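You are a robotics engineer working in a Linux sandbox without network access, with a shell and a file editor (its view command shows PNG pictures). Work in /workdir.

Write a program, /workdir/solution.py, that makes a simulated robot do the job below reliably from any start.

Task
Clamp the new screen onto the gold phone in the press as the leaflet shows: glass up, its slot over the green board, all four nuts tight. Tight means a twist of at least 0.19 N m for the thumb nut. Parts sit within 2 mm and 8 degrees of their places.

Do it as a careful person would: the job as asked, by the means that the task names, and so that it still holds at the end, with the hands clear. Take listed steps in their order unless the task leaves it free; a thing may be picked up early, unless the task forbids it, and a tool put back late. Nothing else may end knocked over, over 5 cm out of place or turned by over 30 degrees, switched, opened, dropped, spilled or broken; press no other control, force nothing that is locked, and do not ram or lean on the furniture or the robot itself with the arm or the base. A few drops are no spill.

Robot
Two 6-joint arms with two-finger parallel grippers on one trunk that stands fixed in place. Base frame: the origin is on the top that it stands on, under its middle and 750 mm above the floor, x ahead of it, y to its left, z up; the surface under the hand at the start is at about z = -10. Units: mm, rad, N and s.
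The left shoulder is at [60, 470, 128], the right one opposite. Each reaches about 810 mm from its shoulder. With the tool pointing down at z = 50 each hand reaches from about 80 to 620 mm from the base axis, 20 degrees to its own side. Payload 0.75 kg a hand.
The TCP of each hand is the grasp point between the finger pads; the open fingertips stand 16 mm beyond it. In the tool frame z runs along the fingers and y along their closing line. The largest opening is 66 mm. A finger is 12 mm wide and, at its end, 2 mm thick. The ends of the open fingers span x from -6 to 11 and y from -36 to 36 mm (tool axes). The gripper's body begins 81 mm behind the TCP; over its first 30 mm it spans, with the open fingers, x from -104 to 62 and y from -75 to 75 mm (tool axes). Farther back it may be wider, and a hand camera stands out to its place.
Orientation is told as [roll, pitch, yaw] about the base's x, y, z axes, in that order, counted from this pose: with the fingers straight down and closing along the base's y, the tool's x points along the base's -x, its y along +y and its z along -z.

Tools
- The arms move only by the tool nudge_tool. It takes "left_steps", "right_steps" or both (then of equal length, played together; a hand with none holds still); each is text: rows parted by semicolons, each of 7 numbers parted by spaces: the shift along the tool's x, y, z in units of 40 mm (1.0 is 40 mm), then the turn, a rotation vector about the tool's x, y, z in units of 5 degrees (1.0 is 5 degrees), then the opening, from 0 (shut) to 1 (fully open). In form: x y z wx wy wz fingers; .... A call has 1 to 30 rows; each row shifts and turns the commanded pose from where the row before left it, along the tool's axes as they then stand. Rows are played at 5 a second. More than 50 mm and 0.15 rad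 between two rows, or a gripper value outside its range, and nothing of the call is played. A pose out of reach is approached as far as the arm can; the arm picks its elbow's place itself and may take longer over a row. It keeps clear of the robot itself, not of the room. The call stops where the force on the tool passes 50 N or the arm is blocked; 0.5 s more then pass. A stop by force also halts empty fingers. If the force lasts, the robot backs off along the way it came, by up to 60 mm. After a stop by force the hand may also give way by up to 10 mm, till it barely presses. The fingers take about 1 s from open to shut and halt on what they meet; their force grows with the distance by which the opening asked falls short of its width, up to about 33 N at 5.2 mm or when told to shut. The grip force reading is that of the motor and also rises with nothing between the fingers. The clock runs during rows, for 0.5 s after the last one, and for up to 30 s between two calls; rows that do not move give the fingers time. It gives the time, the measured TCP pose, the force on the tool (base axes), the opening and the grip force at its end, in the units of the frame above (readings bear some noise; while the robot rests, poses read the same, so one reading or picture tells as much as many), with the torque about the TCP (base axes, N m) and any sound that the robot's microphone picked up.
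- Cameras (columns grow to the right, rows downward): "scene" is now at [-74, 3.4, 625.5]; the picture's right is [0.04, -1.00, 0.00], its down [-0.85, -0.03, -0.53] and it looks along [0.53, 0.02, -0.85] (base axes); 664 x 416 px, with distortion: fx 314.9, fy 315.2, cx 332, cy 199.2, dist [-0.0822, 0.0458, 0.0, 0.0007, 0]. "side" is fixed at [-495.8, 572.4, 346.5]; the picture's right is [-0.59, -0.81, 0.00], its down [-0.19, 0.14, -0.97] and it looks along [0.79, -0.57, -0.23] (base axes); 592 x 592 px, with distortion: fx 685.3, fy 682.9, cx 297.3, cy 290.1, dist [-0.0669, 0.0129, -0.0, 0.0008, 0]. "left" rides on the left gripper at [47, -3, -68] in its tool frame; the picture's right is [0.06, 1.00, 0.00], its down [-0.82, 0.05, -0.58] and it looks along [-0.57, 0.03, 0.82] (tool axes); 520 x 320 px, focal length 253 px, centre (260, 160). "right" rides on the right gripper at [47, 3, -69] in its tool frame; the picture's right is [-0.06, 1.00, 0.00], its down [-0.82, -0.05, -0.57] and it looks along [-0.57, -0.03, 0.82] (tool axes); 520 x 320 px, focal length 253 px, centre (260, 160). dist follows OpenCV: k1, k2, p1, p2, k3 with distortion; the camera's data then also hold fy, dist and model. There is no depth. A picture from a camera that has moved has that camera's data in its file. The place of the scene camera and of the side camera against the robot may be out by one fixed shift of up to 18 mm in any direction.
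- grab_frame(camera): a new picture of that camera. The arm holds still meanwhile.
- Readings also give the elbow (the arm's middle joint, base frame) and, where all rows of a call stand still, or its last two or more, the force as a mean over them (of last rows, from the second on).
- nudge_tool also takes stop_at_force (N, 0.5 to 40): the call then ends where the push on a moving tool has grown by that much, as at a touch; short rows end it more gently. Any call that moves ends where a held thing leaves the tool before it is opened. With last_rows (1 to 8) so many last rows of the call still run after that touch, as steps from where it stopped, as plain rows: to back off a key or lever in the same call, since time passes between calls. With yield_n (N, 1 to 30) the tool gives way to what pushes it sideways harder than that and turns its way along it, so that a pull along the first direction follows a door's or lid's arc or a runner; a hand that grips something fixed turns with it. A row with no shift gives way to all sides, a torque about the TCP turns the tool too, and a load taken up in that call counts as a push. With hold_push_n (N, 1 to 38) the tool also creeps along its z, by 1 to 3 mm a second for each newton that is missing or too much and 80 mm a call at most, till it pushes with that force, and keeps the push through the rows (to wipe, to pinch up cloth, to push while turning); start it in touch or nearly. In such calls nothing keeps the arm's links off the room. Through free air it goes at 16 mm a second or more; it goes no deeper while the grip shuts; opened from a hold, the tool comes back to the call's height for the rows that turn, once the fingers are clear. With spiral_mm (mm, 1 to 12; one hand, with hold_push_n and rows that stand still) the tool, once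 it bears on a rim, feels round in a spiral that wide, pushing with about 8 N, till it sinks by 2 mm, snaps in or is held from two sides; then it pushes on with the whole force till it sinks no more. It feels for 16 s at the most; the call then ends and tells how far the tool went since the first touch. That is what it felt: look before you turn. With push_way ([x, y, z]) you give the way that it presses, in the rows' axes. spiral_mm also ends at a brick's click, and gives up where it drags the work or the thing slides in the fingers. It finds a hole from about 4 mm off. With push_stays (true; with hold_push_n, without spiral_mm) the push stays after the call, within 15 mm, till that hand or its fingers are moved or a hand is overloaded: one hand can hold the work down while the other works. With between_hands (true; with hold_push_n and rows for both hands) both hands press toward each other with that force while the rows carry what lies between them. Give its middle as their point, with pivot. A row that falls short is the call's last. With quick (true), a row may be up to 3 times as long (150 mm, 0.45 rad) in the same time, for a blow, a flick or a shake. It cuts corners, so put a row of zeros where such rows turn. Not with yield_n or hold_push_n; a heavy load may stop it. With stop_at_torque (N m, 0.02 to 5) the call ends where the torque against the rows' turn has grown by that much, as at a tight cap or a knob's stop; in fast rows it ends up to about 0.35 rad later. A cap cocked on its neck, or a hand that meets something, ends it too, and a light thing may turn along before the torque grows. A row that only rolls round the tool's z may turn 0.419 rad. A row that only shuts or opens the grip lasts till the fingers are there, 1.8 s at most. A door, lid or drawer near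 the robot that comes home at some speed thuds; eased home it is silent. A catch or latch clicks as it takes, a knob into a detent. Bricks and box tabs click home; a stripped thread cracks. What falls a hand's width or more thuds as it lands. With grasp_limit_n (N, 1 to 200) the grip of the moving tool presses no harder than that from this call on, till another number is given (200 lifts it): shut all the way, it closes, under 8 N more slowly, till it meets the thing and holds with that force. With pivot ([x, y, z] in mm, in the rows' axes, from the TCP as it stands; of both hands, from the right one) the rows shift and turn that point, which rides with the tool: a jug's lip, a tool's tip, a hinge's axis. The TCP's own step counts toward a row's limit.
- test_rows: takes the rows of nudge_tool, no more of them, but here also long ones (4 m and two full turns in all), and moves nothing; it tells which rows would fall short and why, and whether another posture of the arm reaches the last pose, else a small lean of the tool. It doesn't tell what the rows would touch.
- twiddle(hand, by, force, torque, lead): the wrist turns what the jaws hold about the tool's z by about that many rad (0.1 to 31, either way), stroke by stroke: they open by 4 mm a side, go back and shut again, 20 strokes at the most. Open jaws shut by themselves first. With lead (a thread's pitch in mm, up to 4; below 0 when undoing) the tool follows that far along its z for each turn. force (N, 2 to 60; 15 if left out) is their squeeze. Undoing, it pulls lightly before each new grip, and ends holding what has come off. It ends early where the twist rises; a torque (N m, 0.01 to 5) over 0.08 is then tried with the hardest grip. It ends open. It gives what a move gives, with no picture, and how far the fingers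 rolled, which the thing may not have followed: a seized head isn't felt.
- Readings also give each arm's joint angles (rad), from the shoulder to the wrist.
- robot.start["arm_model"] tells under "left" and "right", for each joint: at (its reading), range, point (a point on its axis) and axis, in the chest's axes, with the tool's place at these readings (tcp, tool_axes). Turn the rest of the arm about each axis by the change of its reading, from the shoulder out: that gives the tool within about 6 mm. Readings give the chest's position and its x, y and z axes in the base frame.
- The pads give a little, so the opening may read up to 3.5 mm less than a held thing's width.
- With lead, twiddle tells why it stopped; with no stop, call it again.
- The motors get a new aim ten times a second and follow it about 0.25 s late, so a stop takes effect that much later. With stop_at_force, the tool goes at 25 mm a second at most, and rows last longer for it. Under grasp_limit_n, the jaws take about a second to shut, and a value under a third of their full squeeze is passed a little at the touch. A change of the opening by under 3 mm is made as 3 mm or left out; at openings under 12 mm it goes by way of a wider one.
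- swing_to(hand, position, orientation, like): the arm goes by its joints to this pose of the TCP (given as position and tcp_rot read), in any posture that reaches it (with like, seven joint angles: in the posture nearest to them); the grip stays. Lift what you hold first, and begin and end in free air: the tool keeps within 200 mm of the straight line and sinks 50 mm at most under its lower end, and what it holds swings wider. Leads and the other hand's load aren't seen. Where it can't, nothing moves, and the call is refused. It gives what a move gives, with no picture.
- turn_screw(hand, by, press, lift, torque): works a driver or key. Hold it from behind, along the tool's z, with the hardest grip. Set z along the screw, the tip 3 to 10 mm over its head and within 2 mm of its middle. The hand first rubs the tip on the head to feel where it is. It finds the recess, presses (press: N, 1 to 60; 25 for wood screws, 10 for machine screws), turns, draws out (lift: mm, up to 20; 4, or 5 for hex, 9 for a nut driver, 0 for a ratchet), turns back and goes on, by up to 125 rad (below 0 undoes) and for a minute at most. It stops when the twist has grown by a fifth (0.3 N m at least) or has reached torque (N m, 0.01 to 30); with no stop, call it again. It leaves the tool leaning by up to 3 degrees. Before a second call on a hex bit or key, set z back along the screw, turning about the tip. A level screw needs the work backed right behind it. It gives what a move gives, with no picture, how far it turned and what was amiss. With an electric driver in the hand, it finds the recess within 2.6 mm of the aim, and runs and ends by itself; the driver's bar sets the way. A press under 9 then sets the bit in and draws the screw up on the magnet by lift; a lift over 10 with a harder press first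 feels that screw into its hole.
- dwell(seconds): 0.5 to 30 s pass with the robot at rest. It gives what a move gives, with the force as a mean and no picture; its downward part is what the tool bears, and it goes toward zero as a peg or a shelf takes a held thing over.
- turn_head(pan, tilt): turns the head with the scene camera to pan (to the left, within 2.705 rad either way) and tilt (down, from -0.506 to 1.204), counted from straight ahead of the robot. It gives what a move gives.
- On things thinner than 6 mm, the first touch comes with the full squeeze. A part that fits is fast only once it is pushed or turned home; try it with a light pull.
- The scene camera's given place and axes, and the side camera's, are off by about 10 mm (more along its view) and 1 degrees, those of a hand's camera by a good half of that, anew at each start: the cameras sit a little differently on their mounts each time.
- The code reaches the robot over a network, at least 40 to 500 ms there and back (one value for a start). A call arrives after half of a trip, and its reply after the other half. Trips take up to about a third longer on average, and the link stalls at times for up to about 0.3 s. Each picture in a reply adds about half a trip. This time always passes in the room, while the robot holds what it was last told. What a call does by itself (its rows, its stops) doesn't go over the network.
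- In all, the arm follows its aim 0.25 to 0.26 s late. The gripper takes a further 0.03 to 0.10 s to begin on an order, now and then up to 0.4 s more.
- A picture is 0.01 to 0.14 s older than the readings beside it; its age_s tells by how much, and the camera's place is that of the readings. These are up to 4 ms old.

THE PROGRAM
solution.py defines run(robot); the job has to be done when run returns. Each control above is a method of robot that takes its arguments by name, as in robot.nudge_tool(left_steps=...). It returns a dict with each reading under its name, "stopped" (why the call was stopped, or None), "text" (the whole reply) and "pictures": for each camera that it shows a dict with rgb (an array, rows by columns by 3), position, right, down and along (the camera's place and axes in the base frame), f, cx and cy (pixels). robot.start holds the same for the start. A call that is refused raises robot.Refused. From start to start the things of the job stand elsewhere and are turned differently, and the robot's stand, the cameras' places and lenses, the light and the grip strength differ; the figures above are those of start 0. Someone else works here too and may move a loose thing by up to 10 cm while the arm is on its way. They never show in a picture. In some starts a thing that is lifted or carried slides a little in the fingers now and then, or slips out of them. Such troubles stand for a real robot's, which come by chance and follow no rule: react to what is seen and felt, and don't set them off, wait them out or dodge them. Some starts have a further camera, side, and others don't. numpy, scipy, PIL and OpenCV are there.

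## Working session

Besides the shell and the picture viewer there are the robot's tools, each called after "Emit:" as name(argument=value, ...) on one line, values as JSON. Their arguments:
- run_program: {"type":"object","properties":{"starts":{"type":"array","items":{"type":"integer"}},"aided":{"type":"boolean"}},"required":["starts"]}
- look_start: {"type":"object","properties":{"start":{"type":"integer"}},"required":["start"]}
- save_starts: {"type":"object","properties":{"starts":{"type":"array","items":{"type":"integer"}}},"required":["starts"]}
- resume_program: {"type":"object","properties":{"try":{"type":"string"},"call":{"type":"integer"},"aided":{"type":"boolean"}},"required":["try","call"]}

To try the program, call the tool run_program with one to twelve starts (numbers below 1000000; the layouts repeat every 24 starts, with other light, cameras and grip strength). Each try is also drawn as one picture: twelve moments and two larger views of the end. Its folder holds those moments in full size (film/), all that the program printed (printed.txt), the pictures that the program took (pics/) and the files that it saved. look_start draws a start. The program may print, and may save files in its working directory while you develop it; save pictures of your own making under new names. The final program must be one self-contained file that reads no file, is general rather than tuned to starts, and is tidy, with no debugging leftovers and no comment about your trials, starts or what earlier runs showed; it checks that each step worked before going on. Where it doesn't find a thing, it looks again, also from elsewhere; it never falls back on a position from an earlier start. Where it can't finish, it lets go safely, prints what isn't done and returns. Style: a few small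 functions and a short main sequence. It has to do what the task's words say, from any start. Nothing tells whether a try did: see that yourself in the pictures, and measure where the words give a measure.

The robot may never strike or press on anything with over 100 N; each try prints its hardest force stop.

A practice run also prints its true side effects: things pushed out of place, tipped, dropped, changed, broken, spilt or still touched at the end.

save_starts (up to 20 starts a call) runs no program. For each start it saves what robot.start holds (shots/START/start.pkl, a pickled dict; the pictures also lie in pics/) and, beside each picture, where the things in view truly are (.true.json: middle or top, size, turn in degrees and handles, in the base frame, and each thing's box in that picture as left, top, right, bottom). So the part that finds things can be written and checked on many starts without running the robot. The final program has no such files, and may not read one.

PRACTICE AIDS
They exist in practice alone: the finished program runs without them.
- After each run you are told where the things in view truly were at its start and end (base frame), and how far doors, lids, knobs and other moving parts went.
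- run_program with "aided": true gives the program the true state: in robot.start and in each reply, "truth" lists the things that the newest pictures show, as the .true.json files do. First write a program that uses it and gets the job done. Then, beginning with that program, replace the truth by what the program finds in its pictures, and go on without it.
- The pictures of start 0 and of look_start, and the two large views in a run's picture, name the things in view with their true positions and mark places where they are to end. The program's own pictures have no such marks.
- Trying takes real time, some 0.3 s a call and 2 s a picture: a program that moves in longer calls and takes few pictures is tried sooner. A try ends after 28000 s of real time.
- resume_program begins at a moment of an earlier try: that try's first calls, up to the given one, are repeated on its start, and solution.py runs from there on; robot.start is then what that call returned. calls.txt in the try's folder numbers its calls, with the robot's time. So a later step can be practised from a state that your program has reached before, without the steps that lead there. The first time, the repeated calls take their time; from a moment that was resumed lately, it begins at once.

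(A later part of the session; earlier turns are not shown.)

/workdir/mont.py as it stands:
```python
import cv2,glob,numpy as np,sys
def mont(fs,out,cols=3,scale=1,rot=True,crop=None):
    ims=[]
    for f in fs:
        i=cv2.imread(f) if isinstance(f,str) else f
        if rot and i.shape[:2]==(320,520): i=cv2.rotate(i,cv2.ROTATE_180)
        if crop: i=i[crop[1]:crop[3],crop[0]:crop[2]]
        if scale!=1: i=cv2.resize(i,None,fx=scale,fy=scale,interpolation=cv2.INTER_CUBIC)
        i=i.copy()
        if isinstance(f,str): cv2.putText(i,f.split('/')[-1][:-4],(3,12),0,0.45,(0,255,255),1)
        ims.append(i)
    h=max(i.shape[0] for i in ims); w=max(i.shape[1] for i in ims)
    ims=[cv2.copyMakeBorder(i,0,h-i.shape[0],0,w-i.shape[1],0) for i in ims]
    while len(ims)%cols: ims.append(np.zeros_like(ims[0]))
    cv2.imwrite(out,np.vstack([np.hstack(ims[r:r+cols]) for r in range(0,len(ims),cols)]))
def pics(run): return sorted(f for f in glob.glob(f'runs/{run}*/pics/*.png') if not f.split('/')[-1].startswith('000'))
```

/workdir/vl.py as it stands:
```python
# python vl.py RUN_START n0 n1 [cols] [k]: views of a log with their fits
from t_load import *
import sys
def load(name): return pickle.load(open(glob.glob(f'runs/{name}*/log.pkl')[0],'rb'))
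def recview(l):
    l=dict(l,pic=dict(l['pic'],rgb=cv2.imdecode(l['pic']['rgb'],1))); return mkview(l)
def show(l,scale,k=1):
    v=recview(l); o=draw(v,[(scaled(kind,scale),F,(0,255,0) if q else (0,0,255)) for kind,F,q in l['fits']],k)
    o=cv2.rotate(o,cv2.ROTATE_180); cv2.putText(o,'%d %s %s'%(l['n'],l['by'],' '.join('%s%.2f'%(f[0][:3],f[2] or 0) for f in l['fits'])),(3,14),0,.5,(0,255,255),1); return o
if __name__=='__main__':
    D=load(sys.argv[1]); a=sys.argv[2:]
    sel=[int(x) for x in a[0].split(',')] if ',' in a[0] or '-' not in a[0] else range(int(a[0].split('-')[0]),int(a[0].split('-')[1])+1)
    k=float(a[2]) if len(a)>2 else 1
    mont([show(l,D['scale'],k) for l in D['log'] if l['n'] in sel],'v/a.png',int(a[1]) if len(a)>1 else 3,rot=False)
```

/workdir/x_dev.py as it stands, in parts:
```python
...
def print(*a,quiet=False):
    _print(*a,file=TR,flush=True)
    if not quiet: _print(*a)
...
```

View /workdir/v/a.png

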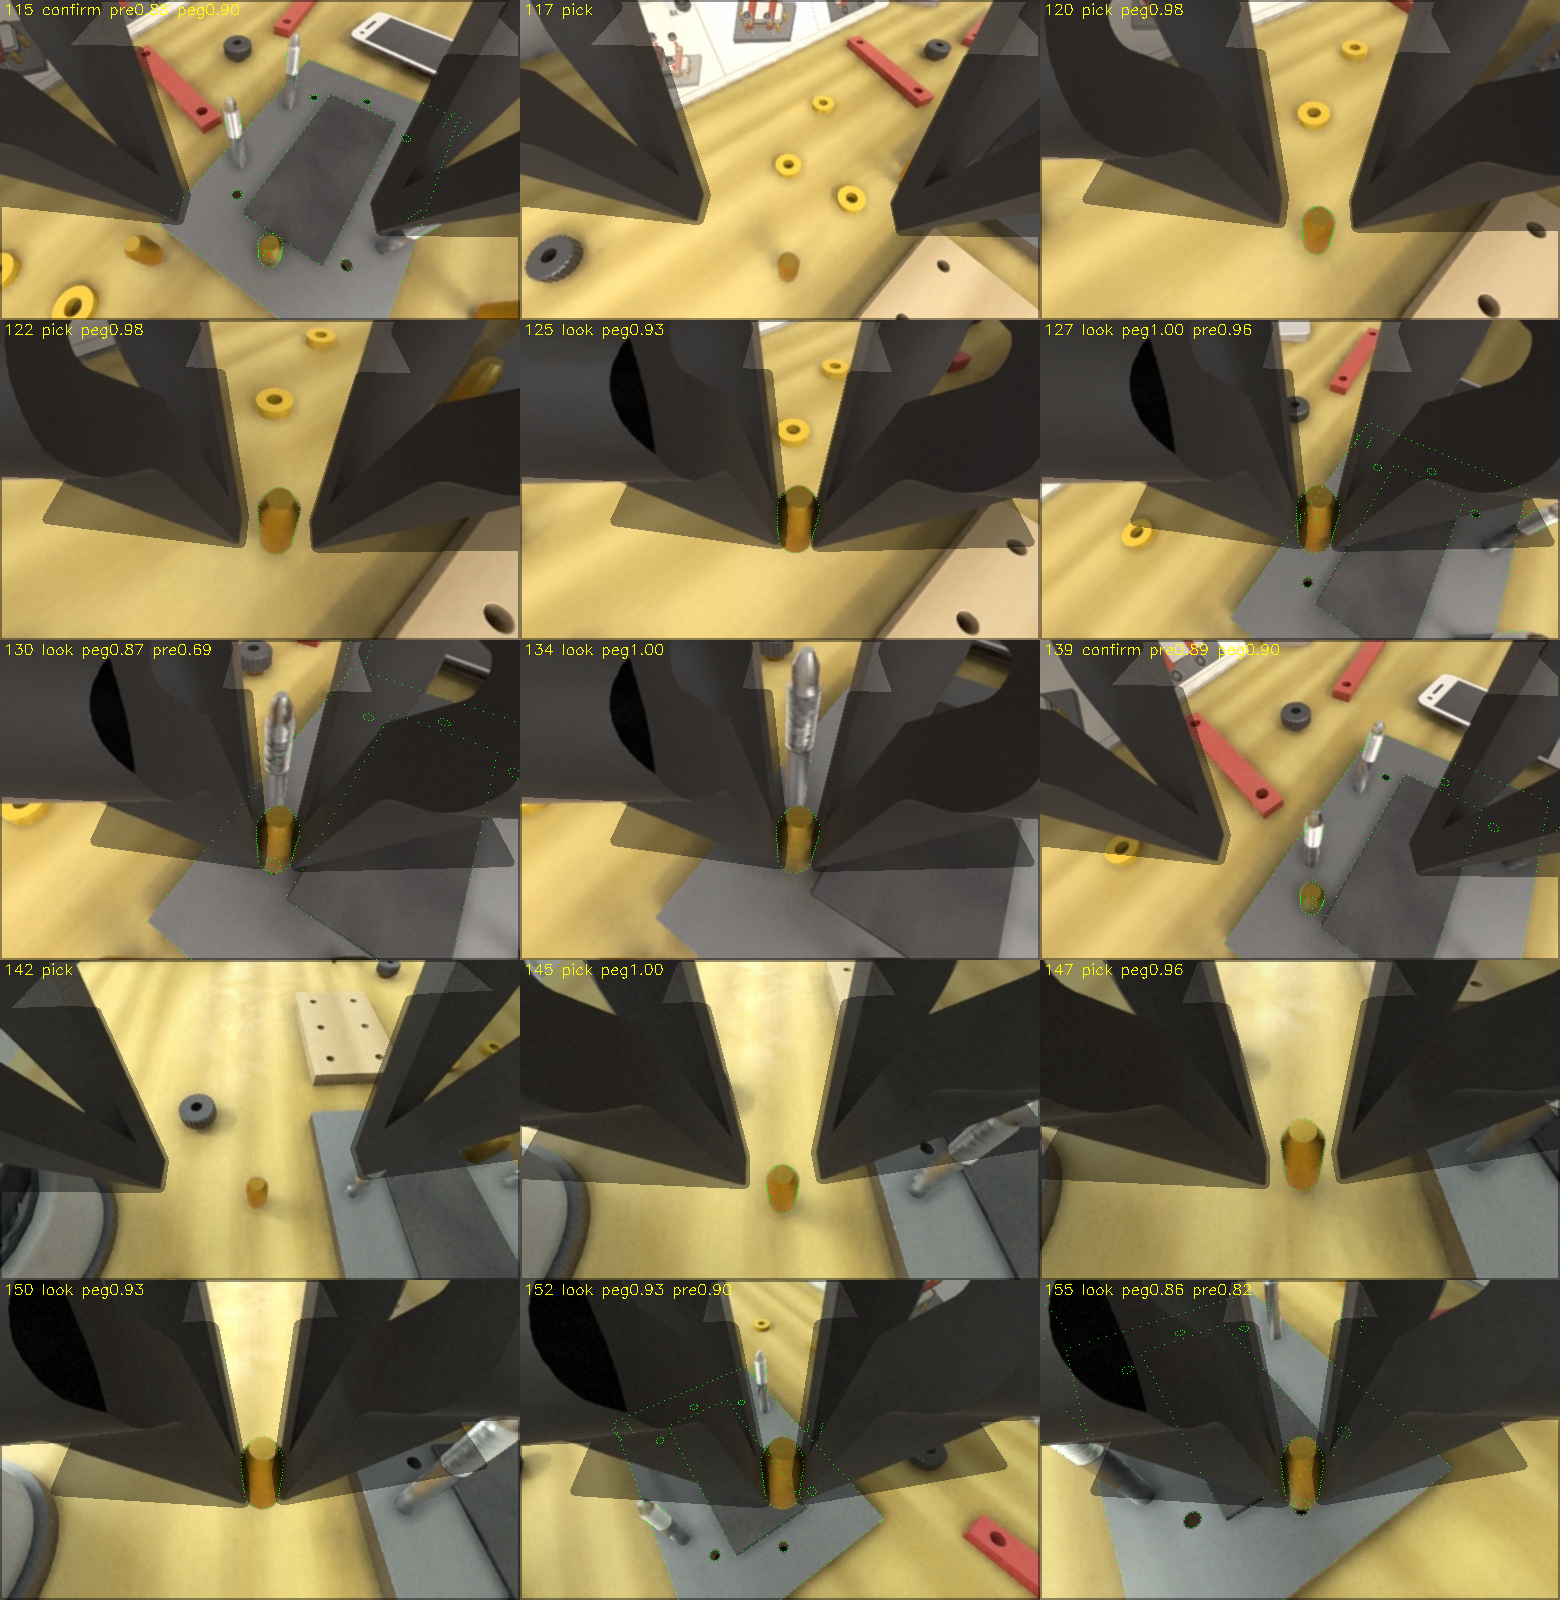

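```bash
cd /workdir && sed -i "s|glob.glob(f'runs/{name}\*/log.pkl')\[0\]|f'runs/{name}/log.pkl'|" vl.py && python vl.py 029_start1 110,125,141,146,148,150,152,156 3 1; cat t_load.py
```

```text
import glob
exec(''.join(open(f).read() for f in sorted(glob.glob('/workdir/src/*.py'))))
import pickle,time
from mont import mont
np.set_printoptions(suppress=True,precision=2,linewidth=170)
def draw(view,items,k=2,crop=None):
    o=cv2.resize(np.uint8(np.clip((view.rgb-12)/255,0,1)**.75*255*(.6+.4*view.free[...,None]))[...,::-1],None,fx=k,fy=k,interpolation=cv2.INTER_CUBIC)
    for it in items:
        shape,T=it[:2]; col=it[2] if len(it)>2 else (0,255,0)
        for p in view.pixels(apply(T,shape(apply(inv(T),view.eye))[:,:3])):
            if abs(p).max()<5000: cv2.circle(o,(int((p[0]+.5)*k),int((p[1]+.5)*k)),1 if k>2 else 0,col,-1)
    return o
def scaled(kind,s):
    def f(eye):
        r=outline(kind,eye/s); r[:,:3]*=s; return r
    return f
import json
def loadpic(f):
    j=json.load(open(f[:-4]+'.json')); j['rgb']=cv2.imread(f)[...,::-1]; return j
def mkview(l):
    return View(l['pic'],l['hand']@l['mount']).without(apply(l['hand'],p) for p in finger_bodies(l['width']))
def rect(v,F,w,h,k=3,grid=20):
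    X,Y=np.meshgrid(np.arange(-w,w,1/k),np.arange(h,-h,-1/k))
    im=np.uint8(np.clip(v.read(v.rgb,v.pixels(apply(F,np.stack([X,Y,0*X],-1))))-12,0,255))[...,::-1].copy()
    for x in range(-(w//grid)*grid,w,grid):
        for y in range(-(h//grid)*grid,h,grid): cv2.circle(im,(int((x+w)*k),int((h-y)*k)),1+(x==0 and y==0),(255,0,0),-1)
    return im
```

View /workdir/v/a.png

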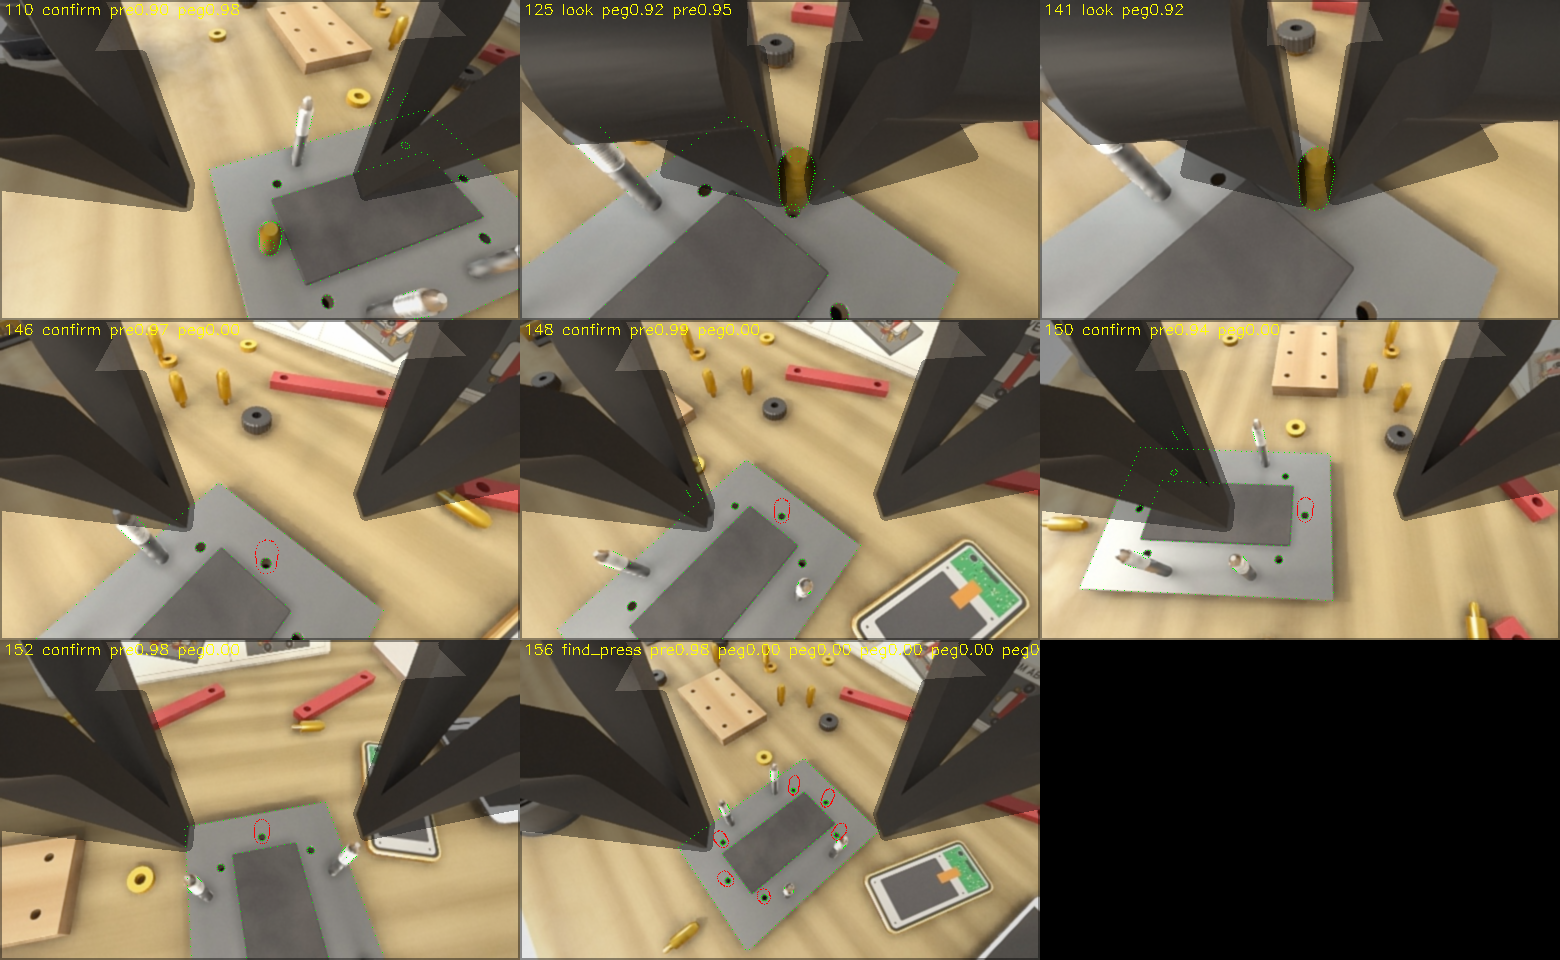

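```bash
cd /workdir && cat > tx.py <<'E'
import pickle,sys
D=pickle.load(open(f'runs/{sys.argv[1]}/log.pkl','rb'))
a,b=map(int,sys.argv[2].split('-'))
for n,k,ar,o in D['calls']:
    if a<=n<=b and k!='grab_frame':
        print(n,k,{x:(y if len(str(y))<400 else str(y)[:400]) for x,y in ar.items()}); print('   ',o['text'][:int(sys.argv[3]) if len(sys.argv)>3 else 900].replace('\n',' | '))
E
python tx.py 029_start1 140-144 1200; python vl.py 029_start1 112,122 2 1; ls runs/029_start1/pics | head -80 | tr '\n' ' '
```

```text
140 nudge_tool {'right_steps': '-0.02665 0.00407 -0.05899 -0.01047 -0.09653 -0.02279 0.00000; -0.00012 0.00445 0.16567 -0.00338 -0.00016 -0.00461 0.00000; -0.00000 -0.00000 -0.00000 0.00000 0.00000 -0.00000 0.00000; -0.00000 -0.00000 -0.00000 0.00000 0.00000 -0.00000 0.00000; -0.00000 -0.00000 -0.00000 0.00000 0.00000 -0.00000 0.00000'}
    clock: 266.0 | left_position: [295.0, 394.8, 206.6] | left_tcp_rot: [-0.065, 0.009, 0.023] | left_wrist_force: [6.2, -2.4, 2.7] | left_mean force: [5.99, -2.85, 3.01] | left_wrist_torque: [-0.05, 0.05, 0.13] | left_width: 66.0 | left_grasp_force: 0.0 | left_joint angles: [0.258, -0.375, 0.0, 2.025, 0.065, 1.485, 0.276] | left_elbow: [6.9, 483.8, 428.8] | right_position: [285.8, -206.4, 39.1] | right_tcp_rot: [-0.018, -0.005, 0.915] | right_wrist_force: [-0.1, 0.4, 4.7] | right_mean force: [-0.67, 0.29, 3.94] | right_wrist_torque: [-0.12, 0.12, -0.04] | right_width: 11.0 | right_grasp_force: 32.9 | right_joint angles: [0.873, 0.15, 0.0, 2.051, -0.023, 0.935, -0.03] | right_elbow: [127.0, -391.0, 416.1] | right joints allow a turn about the tool's z of: [2.967, -2.967] | chest position: [0.0, -0.1, 127.9] | chest axes: [[1.0, 0.0, 0.0], [0.0, 1.0, 0.0], [0.0, 0.0, 1.0]] | head pan, tilt: [0.0, 1.0]
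142 nudge_tool {'right_steps': '-0.07621 0.02541 -0.17110 0.00799 -0.16319 -0.04538 0.00000'}
    clock: 266.9 | left_position: [295.0, 394.8, 206.6] | left_tcp_rot: [-0.065, 0.009, 0.023] | left_wrist_force: [6.2, -3.5, 3.0] | left_wrist_torque: [-0.02, 0.08, 0.12] | left_width: 66.0 | left_grasp_force: 0.1 | left_joint angles: [0.258, -0.375, 0.0, 2.025, 0.065, 1.485, 0.276] | left_elbow: [6.9, 483.8, 428.8] | right_position: [285.7, -207.2, 39.3] | right_tcp_rot: [-0.019, -0.002, 0.916] | right_wrist_force: [0.1, -0.5, -2.8] | right_wrist_torque: [0.1, -0.02, -0.01] | right_width: 11.0 | right_grasp_force: 33.0 | right_joint angles: [0.873, 0.15, 0.0, 2.051, -0.023, 0.939, -0.03] | right_elbow: [127.0, -391.0, 416.1] | right joints allow a turn about the tool's z of: [2.967, -2.967] | chest position: [0.0, -0.1, 127.9] | chest axes: [[1.0, 0.0, 0.0], [0.0, 1.0, 0.0], [0.0, 0.0, 1.0]] | head pan, tilt: [0.0, 1.0]
143 nudge_tool {'right_steps': '0.00000 0.00000 0.00000 0.00000 -0.00000 0.00000 0.36709; 0.00000 0.00000 0.00000 0.00000 -0.00000 0.00000 0.36709'}
    clock: 268.1 | left_position: [295.0, 394.8, 206.6] | left_tcp_rot: [-0.065, 0.009, 0.023] | left_wrist_force: [6.3, -3.6, 3.0] | left_mean force: [6.26, -2.8, 2.83] | left_wrist_torque: [-0.02, 0.04, 0.11] | left_width: 66.0 | left_grasp_force: 0.0 | left_joint angles: [0.258, -0.375, 0.0, 2.025, 0.065, 1.485, 0.276] | left_elbow: [6.9, 483.8, 428.8] | right_position: [285.5, -206.7, 39.4] | right_tcp_rot: [-0.017, -0.004, 0.915] | right_wrist_force: [0.5, 1.1, -2.7] | right_mean force: [0.03, 0.41, -2.47] | right_wrist_torque: [-0.1, 0.03, -0.11] | right_width: 23.9 | right_grasp_force: 0.1 | right_joint angles: [0.873, 0.15, 0.0, 2.051, -0.021, 0.937, -0.03] | right_elbow: [127.0, -391.0, 416.1] | right joints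 allow a turn about the tool's z of: [2.967, -2.967] | chest position: [0.0, -0.1, 127.9] | chest axes: [[1.0, 0.0, 0.0], [0.0, 1.0, 0.0], [0.0, 0.0, 1.0]] | head pan, tilt: [0.0, 1.0]
144 nudge_tool {'right_steps': '-0.06015 -0.00170 -0.12412 -0.00062 -0.15903 0.01256 0.36709; 0.00094 -0.01159 -0.43739 0.00853 0.00039 0.01236 0.36709; 0.00147 -0.01554 -0.58838 0.01039 0.00050 0.02219 0.36709; 0.00122 -0.01156 -0.43693 0.00684 0.00035 0.01674 0.36709; 0.00000 0.00000 0.00000 0.00000 0.00000 -0.00000 0.36709; 0.00000 0.00000 0.00000 0.00000 0.00000 -0.00000 0.36709; 0.00000 0.00000 0.00000 0.00000 0.00000 -0.00'}
    clock: 270.1 | left_position: [295.0, 394.8, 206.6] | left_tcp_rot: [-0.065, 0.009, 0.023] | left_wrist_force: [6.3, -2.7, 3.0] | left_mean force: [6.2, -3.22, 3.36] | left_wrist_torque: [-0.01, 0.06, 0.11] | left_width: 66.0 | left_grasp_force: 0.1 | left_joint angles: [0.258, -0.375, 0.0, 2.025, 0.065, 1.485, 0.276] | left_elbow: [6.9, 483.8, 428.8] | right_position: [285.4, -207.8, 99.2] | right_tcp_rot: [-0.019, -0.009, 0.911] | right_wrist_force: [0.7, 0.3, -3.9] | right_mean force: [0.28, 0.03, -4.81] | right_wrist_torque: [0.11, -0.06, -0.08] | right_width: 23.9 | right_grasp_force: 0.0 | right_joint angles: [0.871, 0.042, 0.0, 1.963, -0.021, 1.129, -0.031] | right_elbow: [105.9, -415.0, 425.1] | right joints allow a turn about the tool's z of: [2.967, -2.967] | chest position: [0.0, -0.1, 127.9] | chest axes: [[1.0, 0.0, 0.0], [0.0, 1.0, 0.0], [0.0, 0.0, 1.0]] | head pan, tilt: [0.0, 1.0]
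000_left.json 000_left.png 000_right.json 000_right.png 000_scene.json 000_scene.png 000_side.json 000_side.png 003_right.json 003_right.png 006_right.json 006_right.png 008_right.json 008_right.png 012_left.json 012_left.png 014_left.json 014_left.png 016_left.json 016_left.png 018_scene.json 018_scene.png 021_right.json 021_right.png 024_right.json 024_right.png 026_right.json 026_right.png 031_right.json 031_right.png 033_right.json 033_right.png 036_right.json 036_right.png 040_left.json 040_left.png 042_left.json 042_left.png 045_left.json 045_left.png 047_left.json 047_left.png 050_left.json 050_left.png 052_left.json 052_left.png 055_left.json 055_left.png 059_scene.json 059_scene.png 061_right.json 061_right.png 065_right.json 065_right.png 067_right.json 067_right.png 070_right.json 070_right.png 072_right.json 072_right.png 075_right.json 075_right.png 078_right.json 078_right.png 081_right.json 081_right.png 084_right.json 084_right.png 086_right.json 086_right.png 089_right.json 089_right.png 094_left.json 094_left.png 096_left.json 096_left.png 099_left.json 099_left.png 101_left.json 101_left.png 
```

View /workdir/v/a.png

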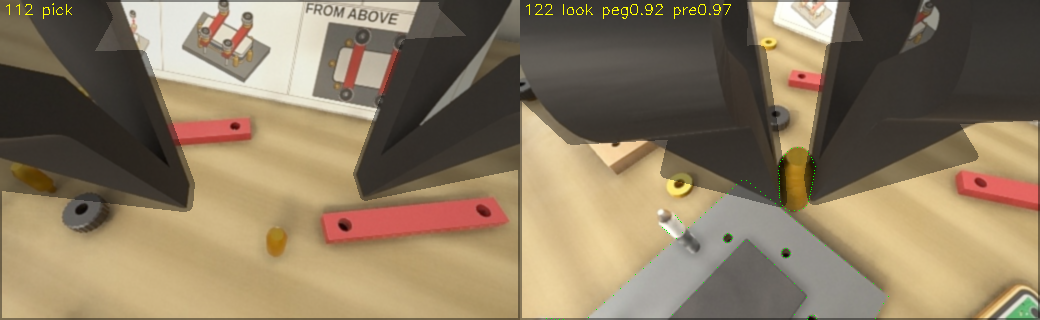

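```bash
cd /workdir && cat > tt <<'E'
#!/bin/bash
# ./tt RUN a b : trace lines of calls a..b
awk -v a=$2 -v b=$3 '{n=$1+0; if ($1=="!!") n=$3+0; if ($1=="TROUBLE"||$1=="slid?") n=$2+0; if (n>0) c=n; if (c>=a && c<=b) print}' /workdir/runs/$1/trace.txt | sed 's/  */ /g' | cut -c1-140
E
chmod +x tt; ./tt 029_start6 222 238; echo; ./tt 029_start6 250 263; echo; ./tt 029_start8 226 241; echo; ./tt 029_start10 150 165
```

```text
 222 trim [-0.1 -0.7] -> [-0.1 0.7]
 224 trim [-0.1 0.7] -> [-0.1 0.7]
 226 trim [-0.1 0.7] -> [-0.8 -0.4]
 227 lower z25.9 [ 0.5 0.4 2.7 0.1 -0.1 -0.1] F [-0.6 0.6 2.6]
 228 lower z23.9 [ 1. 1. 3.9 0.2 -0.2 -0.1] F [0.5 1.7 3.3]
 229 lower z20.6 [ 0.1 0.5 2.8 -0.1 0.2 0. ] F [-0.5 -1.1 1.9]
 230 lower z18.6 [ 0.6 0.5 3.1 -0.2 -0.2 0.2] F [0.7 0.7 3.7]
 231 load 0.81 0.73 0.75 [ -4.7 0. -16.2] pitch 8.5
 !! stopped 233 nudge_tool stopped in row 1 (right hand): the force on the tool passed its limit at 50 N (the readings are from after the st
 233 grip 19.9 0.0
 234 move z82.0 [-1.6 -0.9 -4.9 -0.4 0.6 0.2] F [-0.9 0.3 -5.1]
 235 grip 65.8 0.0
 236 refit press 0.91 [ 0.9 0.9 -0. 0. -0. 0. ] z-0.2
 236 refit peg 1.00 [ 0.1 -0.1 -0.1 0.1 -0. -0.4] z4.3
 236 CONFIRM peg [ 0.1 -0.1 -0.1]
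step 4 peg call 236 t 479
 236 peg [478. -85.] q0.94 right (-0.15, 0) cost 2.3 
 237 move z100.0 [ 1.5 -1.6 -1.4 0.5 0.3 -0.3] F [-13.1 -11. -3.6]

 250 move z33.4 [-1.7 1.2 0. 0.1 0.1 0.1] F [-0.7 0.5 1.8]
 251 load 0.53 0.60 0.80 [ 6.8 -0.4 -20.4] pitch -6.7
 slid? 251 peg [11.7 -0.4 -4.5] 0.80
 251 refit press 0.75 [-0.1 0. 0.1 -0.1 0.2 0.1] z-0.2
 252 move z33.7 [ 0.2 -1.6 -0.4 -0.3 0.1 0.1] F [-7.3 -9.9 -0.8]
 254 trim [ 0.1 -1.7] -> [0.2 0.3]
 255 lower z30.3 [-0.1 -0.1 -0.7 0.3 -0.1 -0. ] F [0.8 1.6 2.7]
 256 lower z24.9 [ 0. -0.2 2.3 0.1 -0.1 -0. ] F [ 2.9 3.7 10.2]
 257 load 0.71 0.73 0.77 [ 7.1 -0.3 -20.7] pitch -7.2
 259 grip 22.7 0.0
 260 move z82.0 [ 0.2 -0.1 -1.8 -0.2 0.1 -0.1] F [ 0.3 -0.5 -5.7]
 261 grip 65.2 0.0
 262 refit press 0.99 [-0.1 -0.2 -0.1 -0. 0. 0. ] z-0.3
 262 refit peg 0.00 [0. 0. 0. 0. 0. 0.] z4.3
 263 move z129.4 [ 0.6 -2.1 2. 0.5 -0.1 -0.5] F [ 7.2 10. 1.9]

 226 move z106.2 [-0.7 -0.7 0.6 -0.2 0.2 -0.1] F [ -6.4 -14.2 -3.6]
 227 load 1.00 [ -2.2 0.2 -14.8] pitch -0.2
 227 refit press 0.94 [-0.1 0.5 -0.1 0. 0. 0.1] z-0.5
 228 move z77.0 [ 1.1 1.3 -2.6 -0.2 0.1 -0.2] F [0.5 1. 2.7]
 229 move z31.5 [ 0.2 -0.6 0.5 -0.1 0. 0.3] F [0.8 1.1 2.7]
 230 load 0.55 0.55 0.92 [ 6.1 -0.3 -18.9] pitch -9.6
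 slid? 230 peg [ 8.4 -0.4 -4.2] 0.92
 230 refit press 0.87 [ 0. -0.1 -0.1 -0.1 0.1 -0.1] z-0.5
 231 move z31.9 [-0.3 0. -0.1 0.6 0. -0. ] F [ -6.7 -14.8 -1.1]
 232 lower z28.6 [-0.4 -0.9 -1.7 -0.4 0.3 -0.1] F [3.8 7.9 6.3]
 233 lower z23.3 [-0.1 -0. 3.6 0. -0. 0. ] F [-0.8 -2.6 7. ]
 234 lower z21.3 [-0.2 -0.1 5.5 -0. 0.2 -0. ] F [-0.5 -1.2 9.7]
 235 load 0.71 0.71 0.80 [ 6.2 -0.2 -19.4] pitch -9.3
 237 grip 22.9 0.1
 238 move z82.0 [ 1.2 2.3 3.6 0.2 -0.2 -0.4] F [-1.4 -1. -4.6]
 239 grip 65.9 0.0
 240 refit press 0.95 [ 0.1 -0.1 0.1 0. -0. 0.1] z-0.4
 240 refit peg 0.00 [0. 0. 0. 0. 0. 0.] z4.3
 241 move z129.2 [ 1. -3. -1.9 -0.3 0.1 -0. ] F [ 5.8 14.7 1.5]

 150 move z77.0 [-0.4 1.3 1.9 0.1 0.2 0.2] F [ 2.2 -0.8 3.5]
 151 move z28.7 [ 1.2 -2.2 0.7 -0.4 -0.2 -0.1] F [ 1.5 -1. 4.2]
 152 load 1.00 [ -0.2 0.1 -11. ] pitch -0.9
 152 refit press 0.89 [ 0.3 0.2 -0.4 -0.1 -0. -0. ] z-0.2
 154 trim [ 1.2 -3.2] -> [-0.7 0.7]
 156 trim [-0.7 0.7] -> [-0.2 0.1]
 157 lower z20.4 [ 0.4 -1.1 1.8 -0.3 -0.2 0. ] F [ 1.9 -2.5 4.6]
 158 lower z15.0 [ 0.5 -0.5 2. -0.2 -0.3 -0.2] F [ 1.2 -0.5 3. ]
 159 load 1.00 [ -0.4 0.2 -10.9] pitch -1.0
 161 grip 22.9 0.1
 162 move z82.0 [ 0. -0.2 0.6 -0.1 -0.1 -0.4] F [ 0. 1.2 -4.3]
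 163 grip 65.5 0.1
 164 refit press 0.89 [-0.6 -0.1 0.1 0. 0.1 0.2] z-0.1
 164 refit peg 0.00 [0. 0. 0. 0. 0. 0.] z4.6
 165 move z129.5 [ 0.6 -1.1 1.3 0.1 -0.2 0. ] F [ 6.1 -10.9 -0.1]
```

```bash
cd /workdir && cat > vm.py <<'E'
# python vm.py cols k RUN:n,n RUN:n,n : views of several logs
from vl import *
out=[]
for a in sys.argv[3:]:
    r,ns=a.split(':'); D=load(r); sel=[]
    for x in ns.split(','): sel+=list(range(int(x.split('-')[0]),int(x.split('-')[-1])+1))
    out+=[show(l,D['scale'],float(sys.argv[2])) for l in D['log'] if l['n'] in sel]
mont(out,'v/a.png',int(sys.argv[1]),rot=False)
E
python vm.py 3 1 029_start6:214,231,236,248,251,257 029_start8:227,230,235 029_start10:152,159,164; python tx.py 029_start6 233-233 700
```

```text
233 nudge_tool {'right_steps': '0.00000 0.00000 0.00000 0.00000 0.00000 -0.00000 0.34851; 0.00000 0.00000 0.00000 0.00000 0.00000 -0.00000 0.34851'}
    clock: 465.9 | left_position: [299.9, 391.4, 205.9] | left_tcp_rot: [-0.078, -0.005, 0.014] | left_wrist_force: [1.2, 1.5, 0.6] | left_mean force: [0.73, -0.88, -4.58] | left_wrist_torque: [-0.02, 0.14, -0.12] | left_width: 65.8 | left_grasp_force: 0.1 | left_joint angles: [0.257, -0.367, 0.0, 2.019, 0.075, 1.464, 0.264] | left_elbow: [9.9, 483.1, 429.0] | right_position: [322.0, -41.5, 39.2] | right_tcp_rot: [0.021, -0.126, 1.593] | right_wrist_force: [-2.0, -2.5, 0.2] | right_mean force: [-5.27, -6.43, 0.31] | right_wrist_torque: [0.05, -0.06, -0.01] | right_width: 19.9 | right_grasp_force: 0.0 | right_joint angles: [0.986, 0.548, 0.0, 1.419, 0.099, 1.084, -0.651] | right_elbow: [173.8, -297.1, 352.9] | right joints allow a tu
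```

View /workdir/v/a.png

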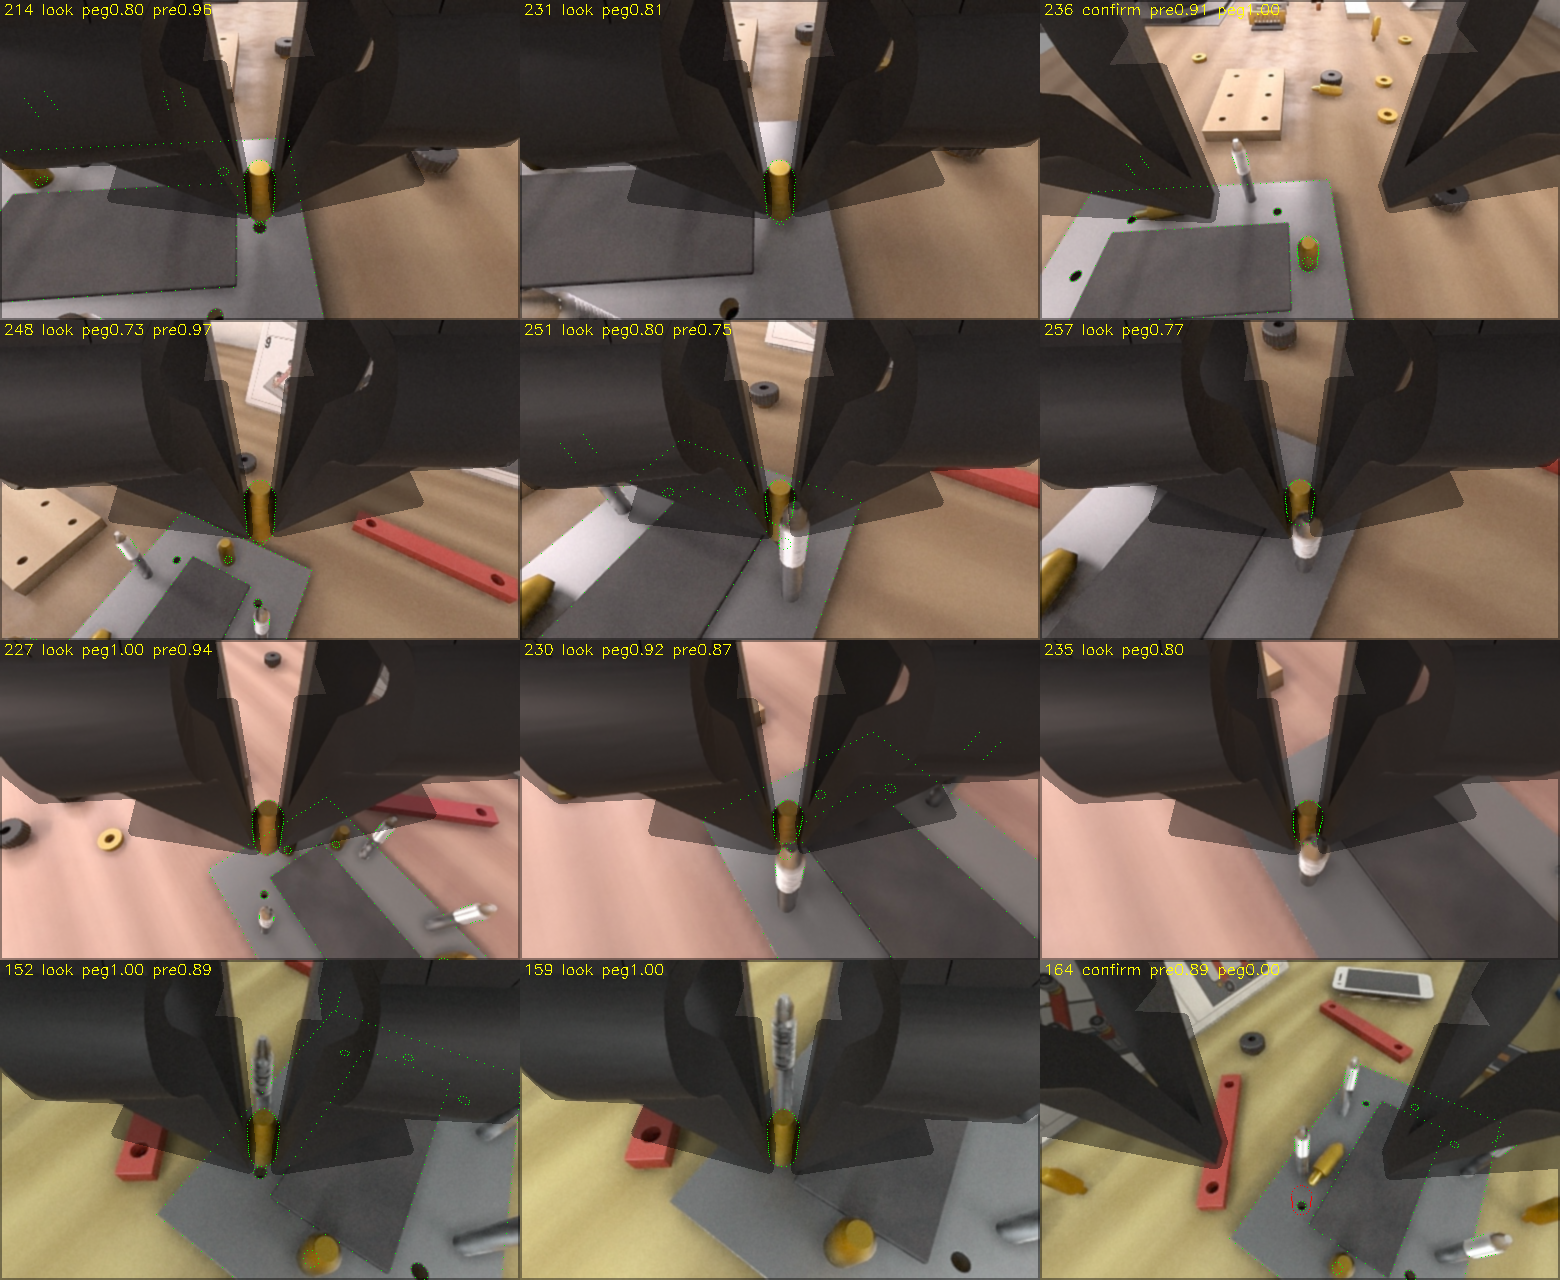

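```bash
cd /workdir && ./tt 029_start10 138 151; for s in 0 1 2 3 4 6 7 8 9 10 11 12; do echo "== $s: $(grep 'slid?' runs/029_start$s/trace.txt | sed 's/  */ /g; s/slid? //' | tr '\n' ';' | cut -c1-700)"; done
```

```text
 138 move z63.0 [ 1.9 0.3 -2.6 0.2 -0.4 0. ] F [ 0.9 -1.3 3.7]
 139 move z38.0 [ 0.3 -0.8 2.1 0. 0. 0.1] F [-0.2 -1.1 3.6]
 140 refit peg 1.00 [ 0.6 -0. -0.5 -0.1 -0. -1.7] z-2.8
 141 pick z12.4 [ 0.3 -1.1 -0.9 0.2 -0. 0. ] F [ 0.8 -0.6 2.9]
 142 refit peg 0.98 [ 0.1 0.2 0.9 -0.2 -0. -0.3] z-1.9
 144 trim [ 0.2 -1.8] -> [-0.1 -0.2]
 145 grip 9.9 32.8
 146 move z33.2 [-0.8 -1.2 0. 0.2 0.2 -0.3] F [ 0.1 0. -5.5]
 147 load 0.85 1.00 1.00 [ -0.3 0.2 -11.2] pitch -0.4
 148 move z102.7 [-1.1 -0.3 0.5 -0.3 0.3 0.3] F [ 6.9 -10.9 -0.2]
 149 load 1.00 [ -0.4 0.2 -11.1] pitch -0.6
 149 refit press 0.92 [0.1 0.1 0.1 0. 0. 0.1] z0.2
 150 move z77.0 [-0.4 1.3 1.9 0.1 0.2 0.2] F [ 2.2 -0.8 3.5]
 151 move z28.7 [ 1.2 -2.2 0.7 -0.4 -0.2 -0.1] F [ 1.5 -1. 4.2]
== 0:  132 peg [-0.8 0.2 3.2] 0.85; 422 peg [0. 0. 0.] 0.59; 475 peg [0.2 0.2 2.5] 1.00; 545 peg [-1.8 1.1 -1.3] 1.00; 668 peg [0.4 0.1 6. ] 1.00; 714 peg [0.3 0.3 4.8] 1.00; 833 peg [0.6 0.4 2.3] 1.00;
== 1:  466 peg [ 2.5 1.1 -4.2] 0.82;
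== 2: 
== 3:  282 peg [0. 0. 0.] 0.59; 764 bar [0. 0. 0.] 0.60; 793 bar [0. 0. 0.] 0.59;
== 4: 
== 6:  161 peg [ 6. 0.6 -2. ] 0.92; 188 peg [-6. -0.6 3.9] 1.00; 251 peg [11.7 -0.4 -4.5] 0.80; 298 peg [-0.7 -0.1 2.5] 1.00;
== 7:  249 peg [0. 0. 0.] 0.18; 318 phone [-0.2 0.1 6.4] 0.78;
== 8:  101 peg [-0.3 -0.1 2.9] 1.00; 230 peg [ 8.4 -0.4 -4.2] 0.92;
== 9:  106 peg [ 0.4 -0.4 2.6] 0.94; 194 peg [0. 0. 0.] 0.54;
== 10:  191 peg [ 5.9 0.3 -2.1] 0.92; 271 peg [18.3 0.3 -6. ] 0.91;
== 11:  308 peg [0. 0. 0.] 0.51; 386 peg [ 2. -0.1 -3.4] 0.88; 395 peg [1. 0.2 3. ] 0.82; 452 peg [0. 0. 0.] 0.50;
== 12:  182 peg [-0.3 0.2 2.2] 1.00; 185 peg [-0.3 0.1 2.1] 0.93; 215 peg [0. 0. 0.] 0.47; 220 peg [0. 0. 0.] 0.53; 223 peg [0. 0. 0.] 0.58; 226 peg [0. 0. 0.] 0.17; 246 peg [17.6 -0.4 5.4] 0.67;
```

```bash
cd /workdir && ./tt 029_start10 232 244; echo; ./tt 029_start11 208 224; echo;  ./tt 029_start11 252 266; echo; ./tt 029_start7 222 250 | grep -v trim
```

```text
 233 trim [-0.8 0.2] -> [-1.2 -0.3]
 235 trim [-1.2 -0.3] -> [ 0.4 -0. ]
 236 lower z23.1 [ 1.2 -2.3 3.1 -0.6 -0.3 0. ] F [ 3.7 -8.1 6.7]
 237 lower z21.1 [ 1.9 -3.6 2.7 -1.2 -0.6 -0. ] F [ 2.2 -5. 2.4]
 238 lower z17.7 [-0. -0.2 2.3 0.1 0.1 -0.1] F [-3. 7. 2.8]
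 239 load 0.77 0.73 0.91 [ 1.6 -0. -13.9] pitch -7.6
 241 grip 23.7 1.9
 242 move z82.0 [ 0.1 -2. 5.2 -0.9 -0.3 -0.3] F [-0.9 0.1 -4.7]
 243 grip 66.0 0.0
 244 refit press 0.94 [-1.5 -0.6 -0.3 -0. -0. -0.7] z-1.2
 244 refit peg 0.00 [0. 0. 0. 0. 0. 0.] z3.5

 208 trim [0.3 1.8] -> [-0.4 -1.1]
 210 trim [-0.4 -1.1] -> [ 0.5 -1.6]
 212 trim [ 0.5 -1.6] -> [-0.4 0. ]
 213 lower z26.6 [ 0.4 -0.6 2.9 -0.3 -0. -0. ] F [ 1.1 -3.6 3.2]
 214 lower z24.6 [ 0.7 -0.9 5. -0.3 -0.2 -0. ] F [0.5 1.8 3.4]
 215 lower z22.6 [ 1.2 -1.6 6.1 -0.5 -0.3 -0. ] F [ 0.3 -1.1 4.3]
 216 lower z21.0 [ 0.3 -1. 4. -0.2 -0.2 -0. ] F [ 1.5 -2.4 3.3]
 217 lower z19.0 [ 0.1 -1. 4.5 -0.3 -0.1 -0.1] F [-0.3 -0.4 3.4]
 218 load 0.72 0.72 0.76 [ -4.5 -0.5 -15.8] pitch 6.9
 220 grip 23.2 0.1
 221 move z82.0 [ 0.5 -0.3 5.4 -0.4 -0.4 0. ] F [-0.9 0.7 -5.2]
 222 grip 66.1 0.1
 223 refit press 0.89 [-0.6 -0.1 0.1 0. 0. 0. ] z0.4
 223 refit peg 0.00 [0. 0. 0. 0. 0. 0.] z5.2
 224 move z130.2 [ 3. -1.9 -0.6 0.2 0. -0.1] F [-6.6 12.6 -3.4]

 252 move z40.6 [ 1. -0.7 -2.4 0. 0.5 0.3] F [-0.1 -0.9 -5.7]
 253 load 0.83 0.72 0.82 [ -4.2 -0.2 -15.2] pitch 8.0
 254 move z106.9 [-1.9 -0.6 -1.2 0.8 -0.7 0.2] F [-6.6 13. -3.3]
 255 load 0.83 0.83 0.83 [ -4. -0.3 -15.2] pitch 7.9
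 255 refit press 0.93 [-0.2 -0.4 0.1 -0. -0. -0. ] z0.2
 256 move z77.0 [-0.6 1.3 -3.2 0.4 0.3 -0.3] F [ 0.3 -0.8 3.7]
 257 move z33.4 [ 0. 0.5 -2.9 -0.1 0.1 -0.1] F [-0.8 1.1 2.3]
 258 load 0.78 0.89 0.89 [ -4.6 -0.3 -15. ] pitch 8.2
 258 refit press 0.85 [ 0.3 0.2 0.2 -0. 0. 0. ] z0.4
 259 lower z25.8 [ 0.8 -1. 1.2 -0.2 -0.1 -0.1] F [ 2.3 -2.1 3.5]
 260 lower z20.3 [ 0.2 -0.6 1.7 -0.3 -0.2 0.1] F [-0.1 -1.7 3.1]
 261 load 0.67 0.72 0.72 [ -4.3 -0.3 -14.9] pitch 8.2
 263 grip 23.2 0.0
 264 move z82.0 [ 0.3 0.6 4.3 -0.2 -0.3 0.2] F [ 1.1 0.6 -5.4]
 265 grip 65.4 0.0
 266 refit press 0.86 [-0.6 -0.5 0.1 0.1 0.1 -0.2] z0.5
 266 refit peg 0.00 [0. 0. 0. 0. 0. 0.] z5.3

 222 move z43.9 [-0.5 0.1 1.4 -0.2 0.3 -0. ] F [ 3.8 -9.1 -3.5]
 223 move z36.8 [-0.5 1.6 -2.3 0.3 0.5 0.1] F [ 0.7 -0.7 2.5]
 224 load 0.67 0.78 0.74 [ -3.9 0.1 -17.7] pitch 7.8
 224 refit press 0.95 [-0.1 0.2 -0. -0. -0.1 -0. ] z0.3
 227 lower z29.2 [ 0.2 -1.8 1.4 -0.3 0.1 -0. ] F [ 0. -0.1 3.9]
 228 lower z23.1 [ 0.3 -0.5 0.5 -0.2 -0.1 -0. ] F [ 0.8 -0.9 2.7]
 229 load 0.78 0.68 0.79 [ -3.8 0.2 -17.6] pitch 7.7
 231 grip 23.9 0.0
 232 move z82.0 [-1.1 -2.4 0.2 -0.3 0.3 -0. ] F [ 0.6 0.8 -5.4]
 233 grip 66.0 0.1
 234 refit press 0.82 [-0.2 -0. -0. 0.1 0.1 -0.1] z0.2
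 234 refit peg 0.96 [-0.2 -0.4 -0.1 -0.1 -0. 0.1] z5.4
 234 CONFIRM peg [-0.4 0.1 -0.1]
step 5 peg call 234 t 434
 234 peg [403. 111.] q0.96 left (-0.45, 0) cost 4.6 
 235 move z100.0 [-0.9 1.5 1. -0.6 0.3 0.4] F [ 8.1 -7.5 -0.6]
 237 move z68.0 [ 1.6 0.4 1.7 -0.1 0.2 -0. ] F [ 0.2 -0.4 2.8]
 238 move z43.0 [-0.1 0.6 -1.4 -0.1 0.1 0. ] F [ 1.5 -0.7 2.6]
 239 refit peg 0.89 [ 0.5 0.5 0.4 -0. -0.2 -2. ] z0.1
 240 pick z20.4 [ 0.4 -0.3 1. -0.1 0. -0.1] F [ 1.2 -0.7 3.6]
 241 refit peg 0.89 [ 0.1 0.4 0.7 -0.1 -0.2 -1. ] z0.7
 242 grip 11.0 33.4
 243 move z46.2 [-1.6 0. -0.8 0.6 0.3 -0.5] F [ 0.8 -0.6 -5.7]
 244 load 0.77 0.80 0.90 [-11.1 -0.1 -17.9] pitch 25.7
 245 move z111.6 [ 1.6 -0.6 -3.2 0.5 -0.7 0.2] F [-3.3 15.1 -2.1]
 246 load 0.77 0.83 0.90 [-11.1 -0. -17.8] pitch 25.7
 246 refit press 0.95 [ 0.5 -0.1 -1.2 0.1 0. -0.3] z-1.0
 247 move z77.0 [ 0.9 -0.2 -4.3 0.2 0. -0.1] F [ 0.2 -0.6 2.6]
 248 move z38.4 [ 1.9 -1. 3.3 0.1 -0.1 0.2] F [ 1.5 -1.7 3.1]
 249 load 0.07 0.10 0.18 0.09 0.00 0.08 0.00 0.03 0.00 [-11.1 -0. -17.8] pitch 25.7
 slid? 249 peg [0. 0. 0.] 0.18
 249 refit press 0.00 [ 0. 0. 0. 0. -0. -0.] z-1.0
 TROUBLE 249 fit_in
Looking again: the press is not where it was.
 250 move z111.5 [-1.3 2.6 -0.3 -0.5 -0.1 0. ] F [ 2.5 -12.8 -1.2]
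```

```bash
cd /workdir && python vm.py 3 1 029_start10:142,239,244 029_start11:218,223,261,266 029_start7:246,249,315,318 029_start9:440
```

```text
(no output)
```

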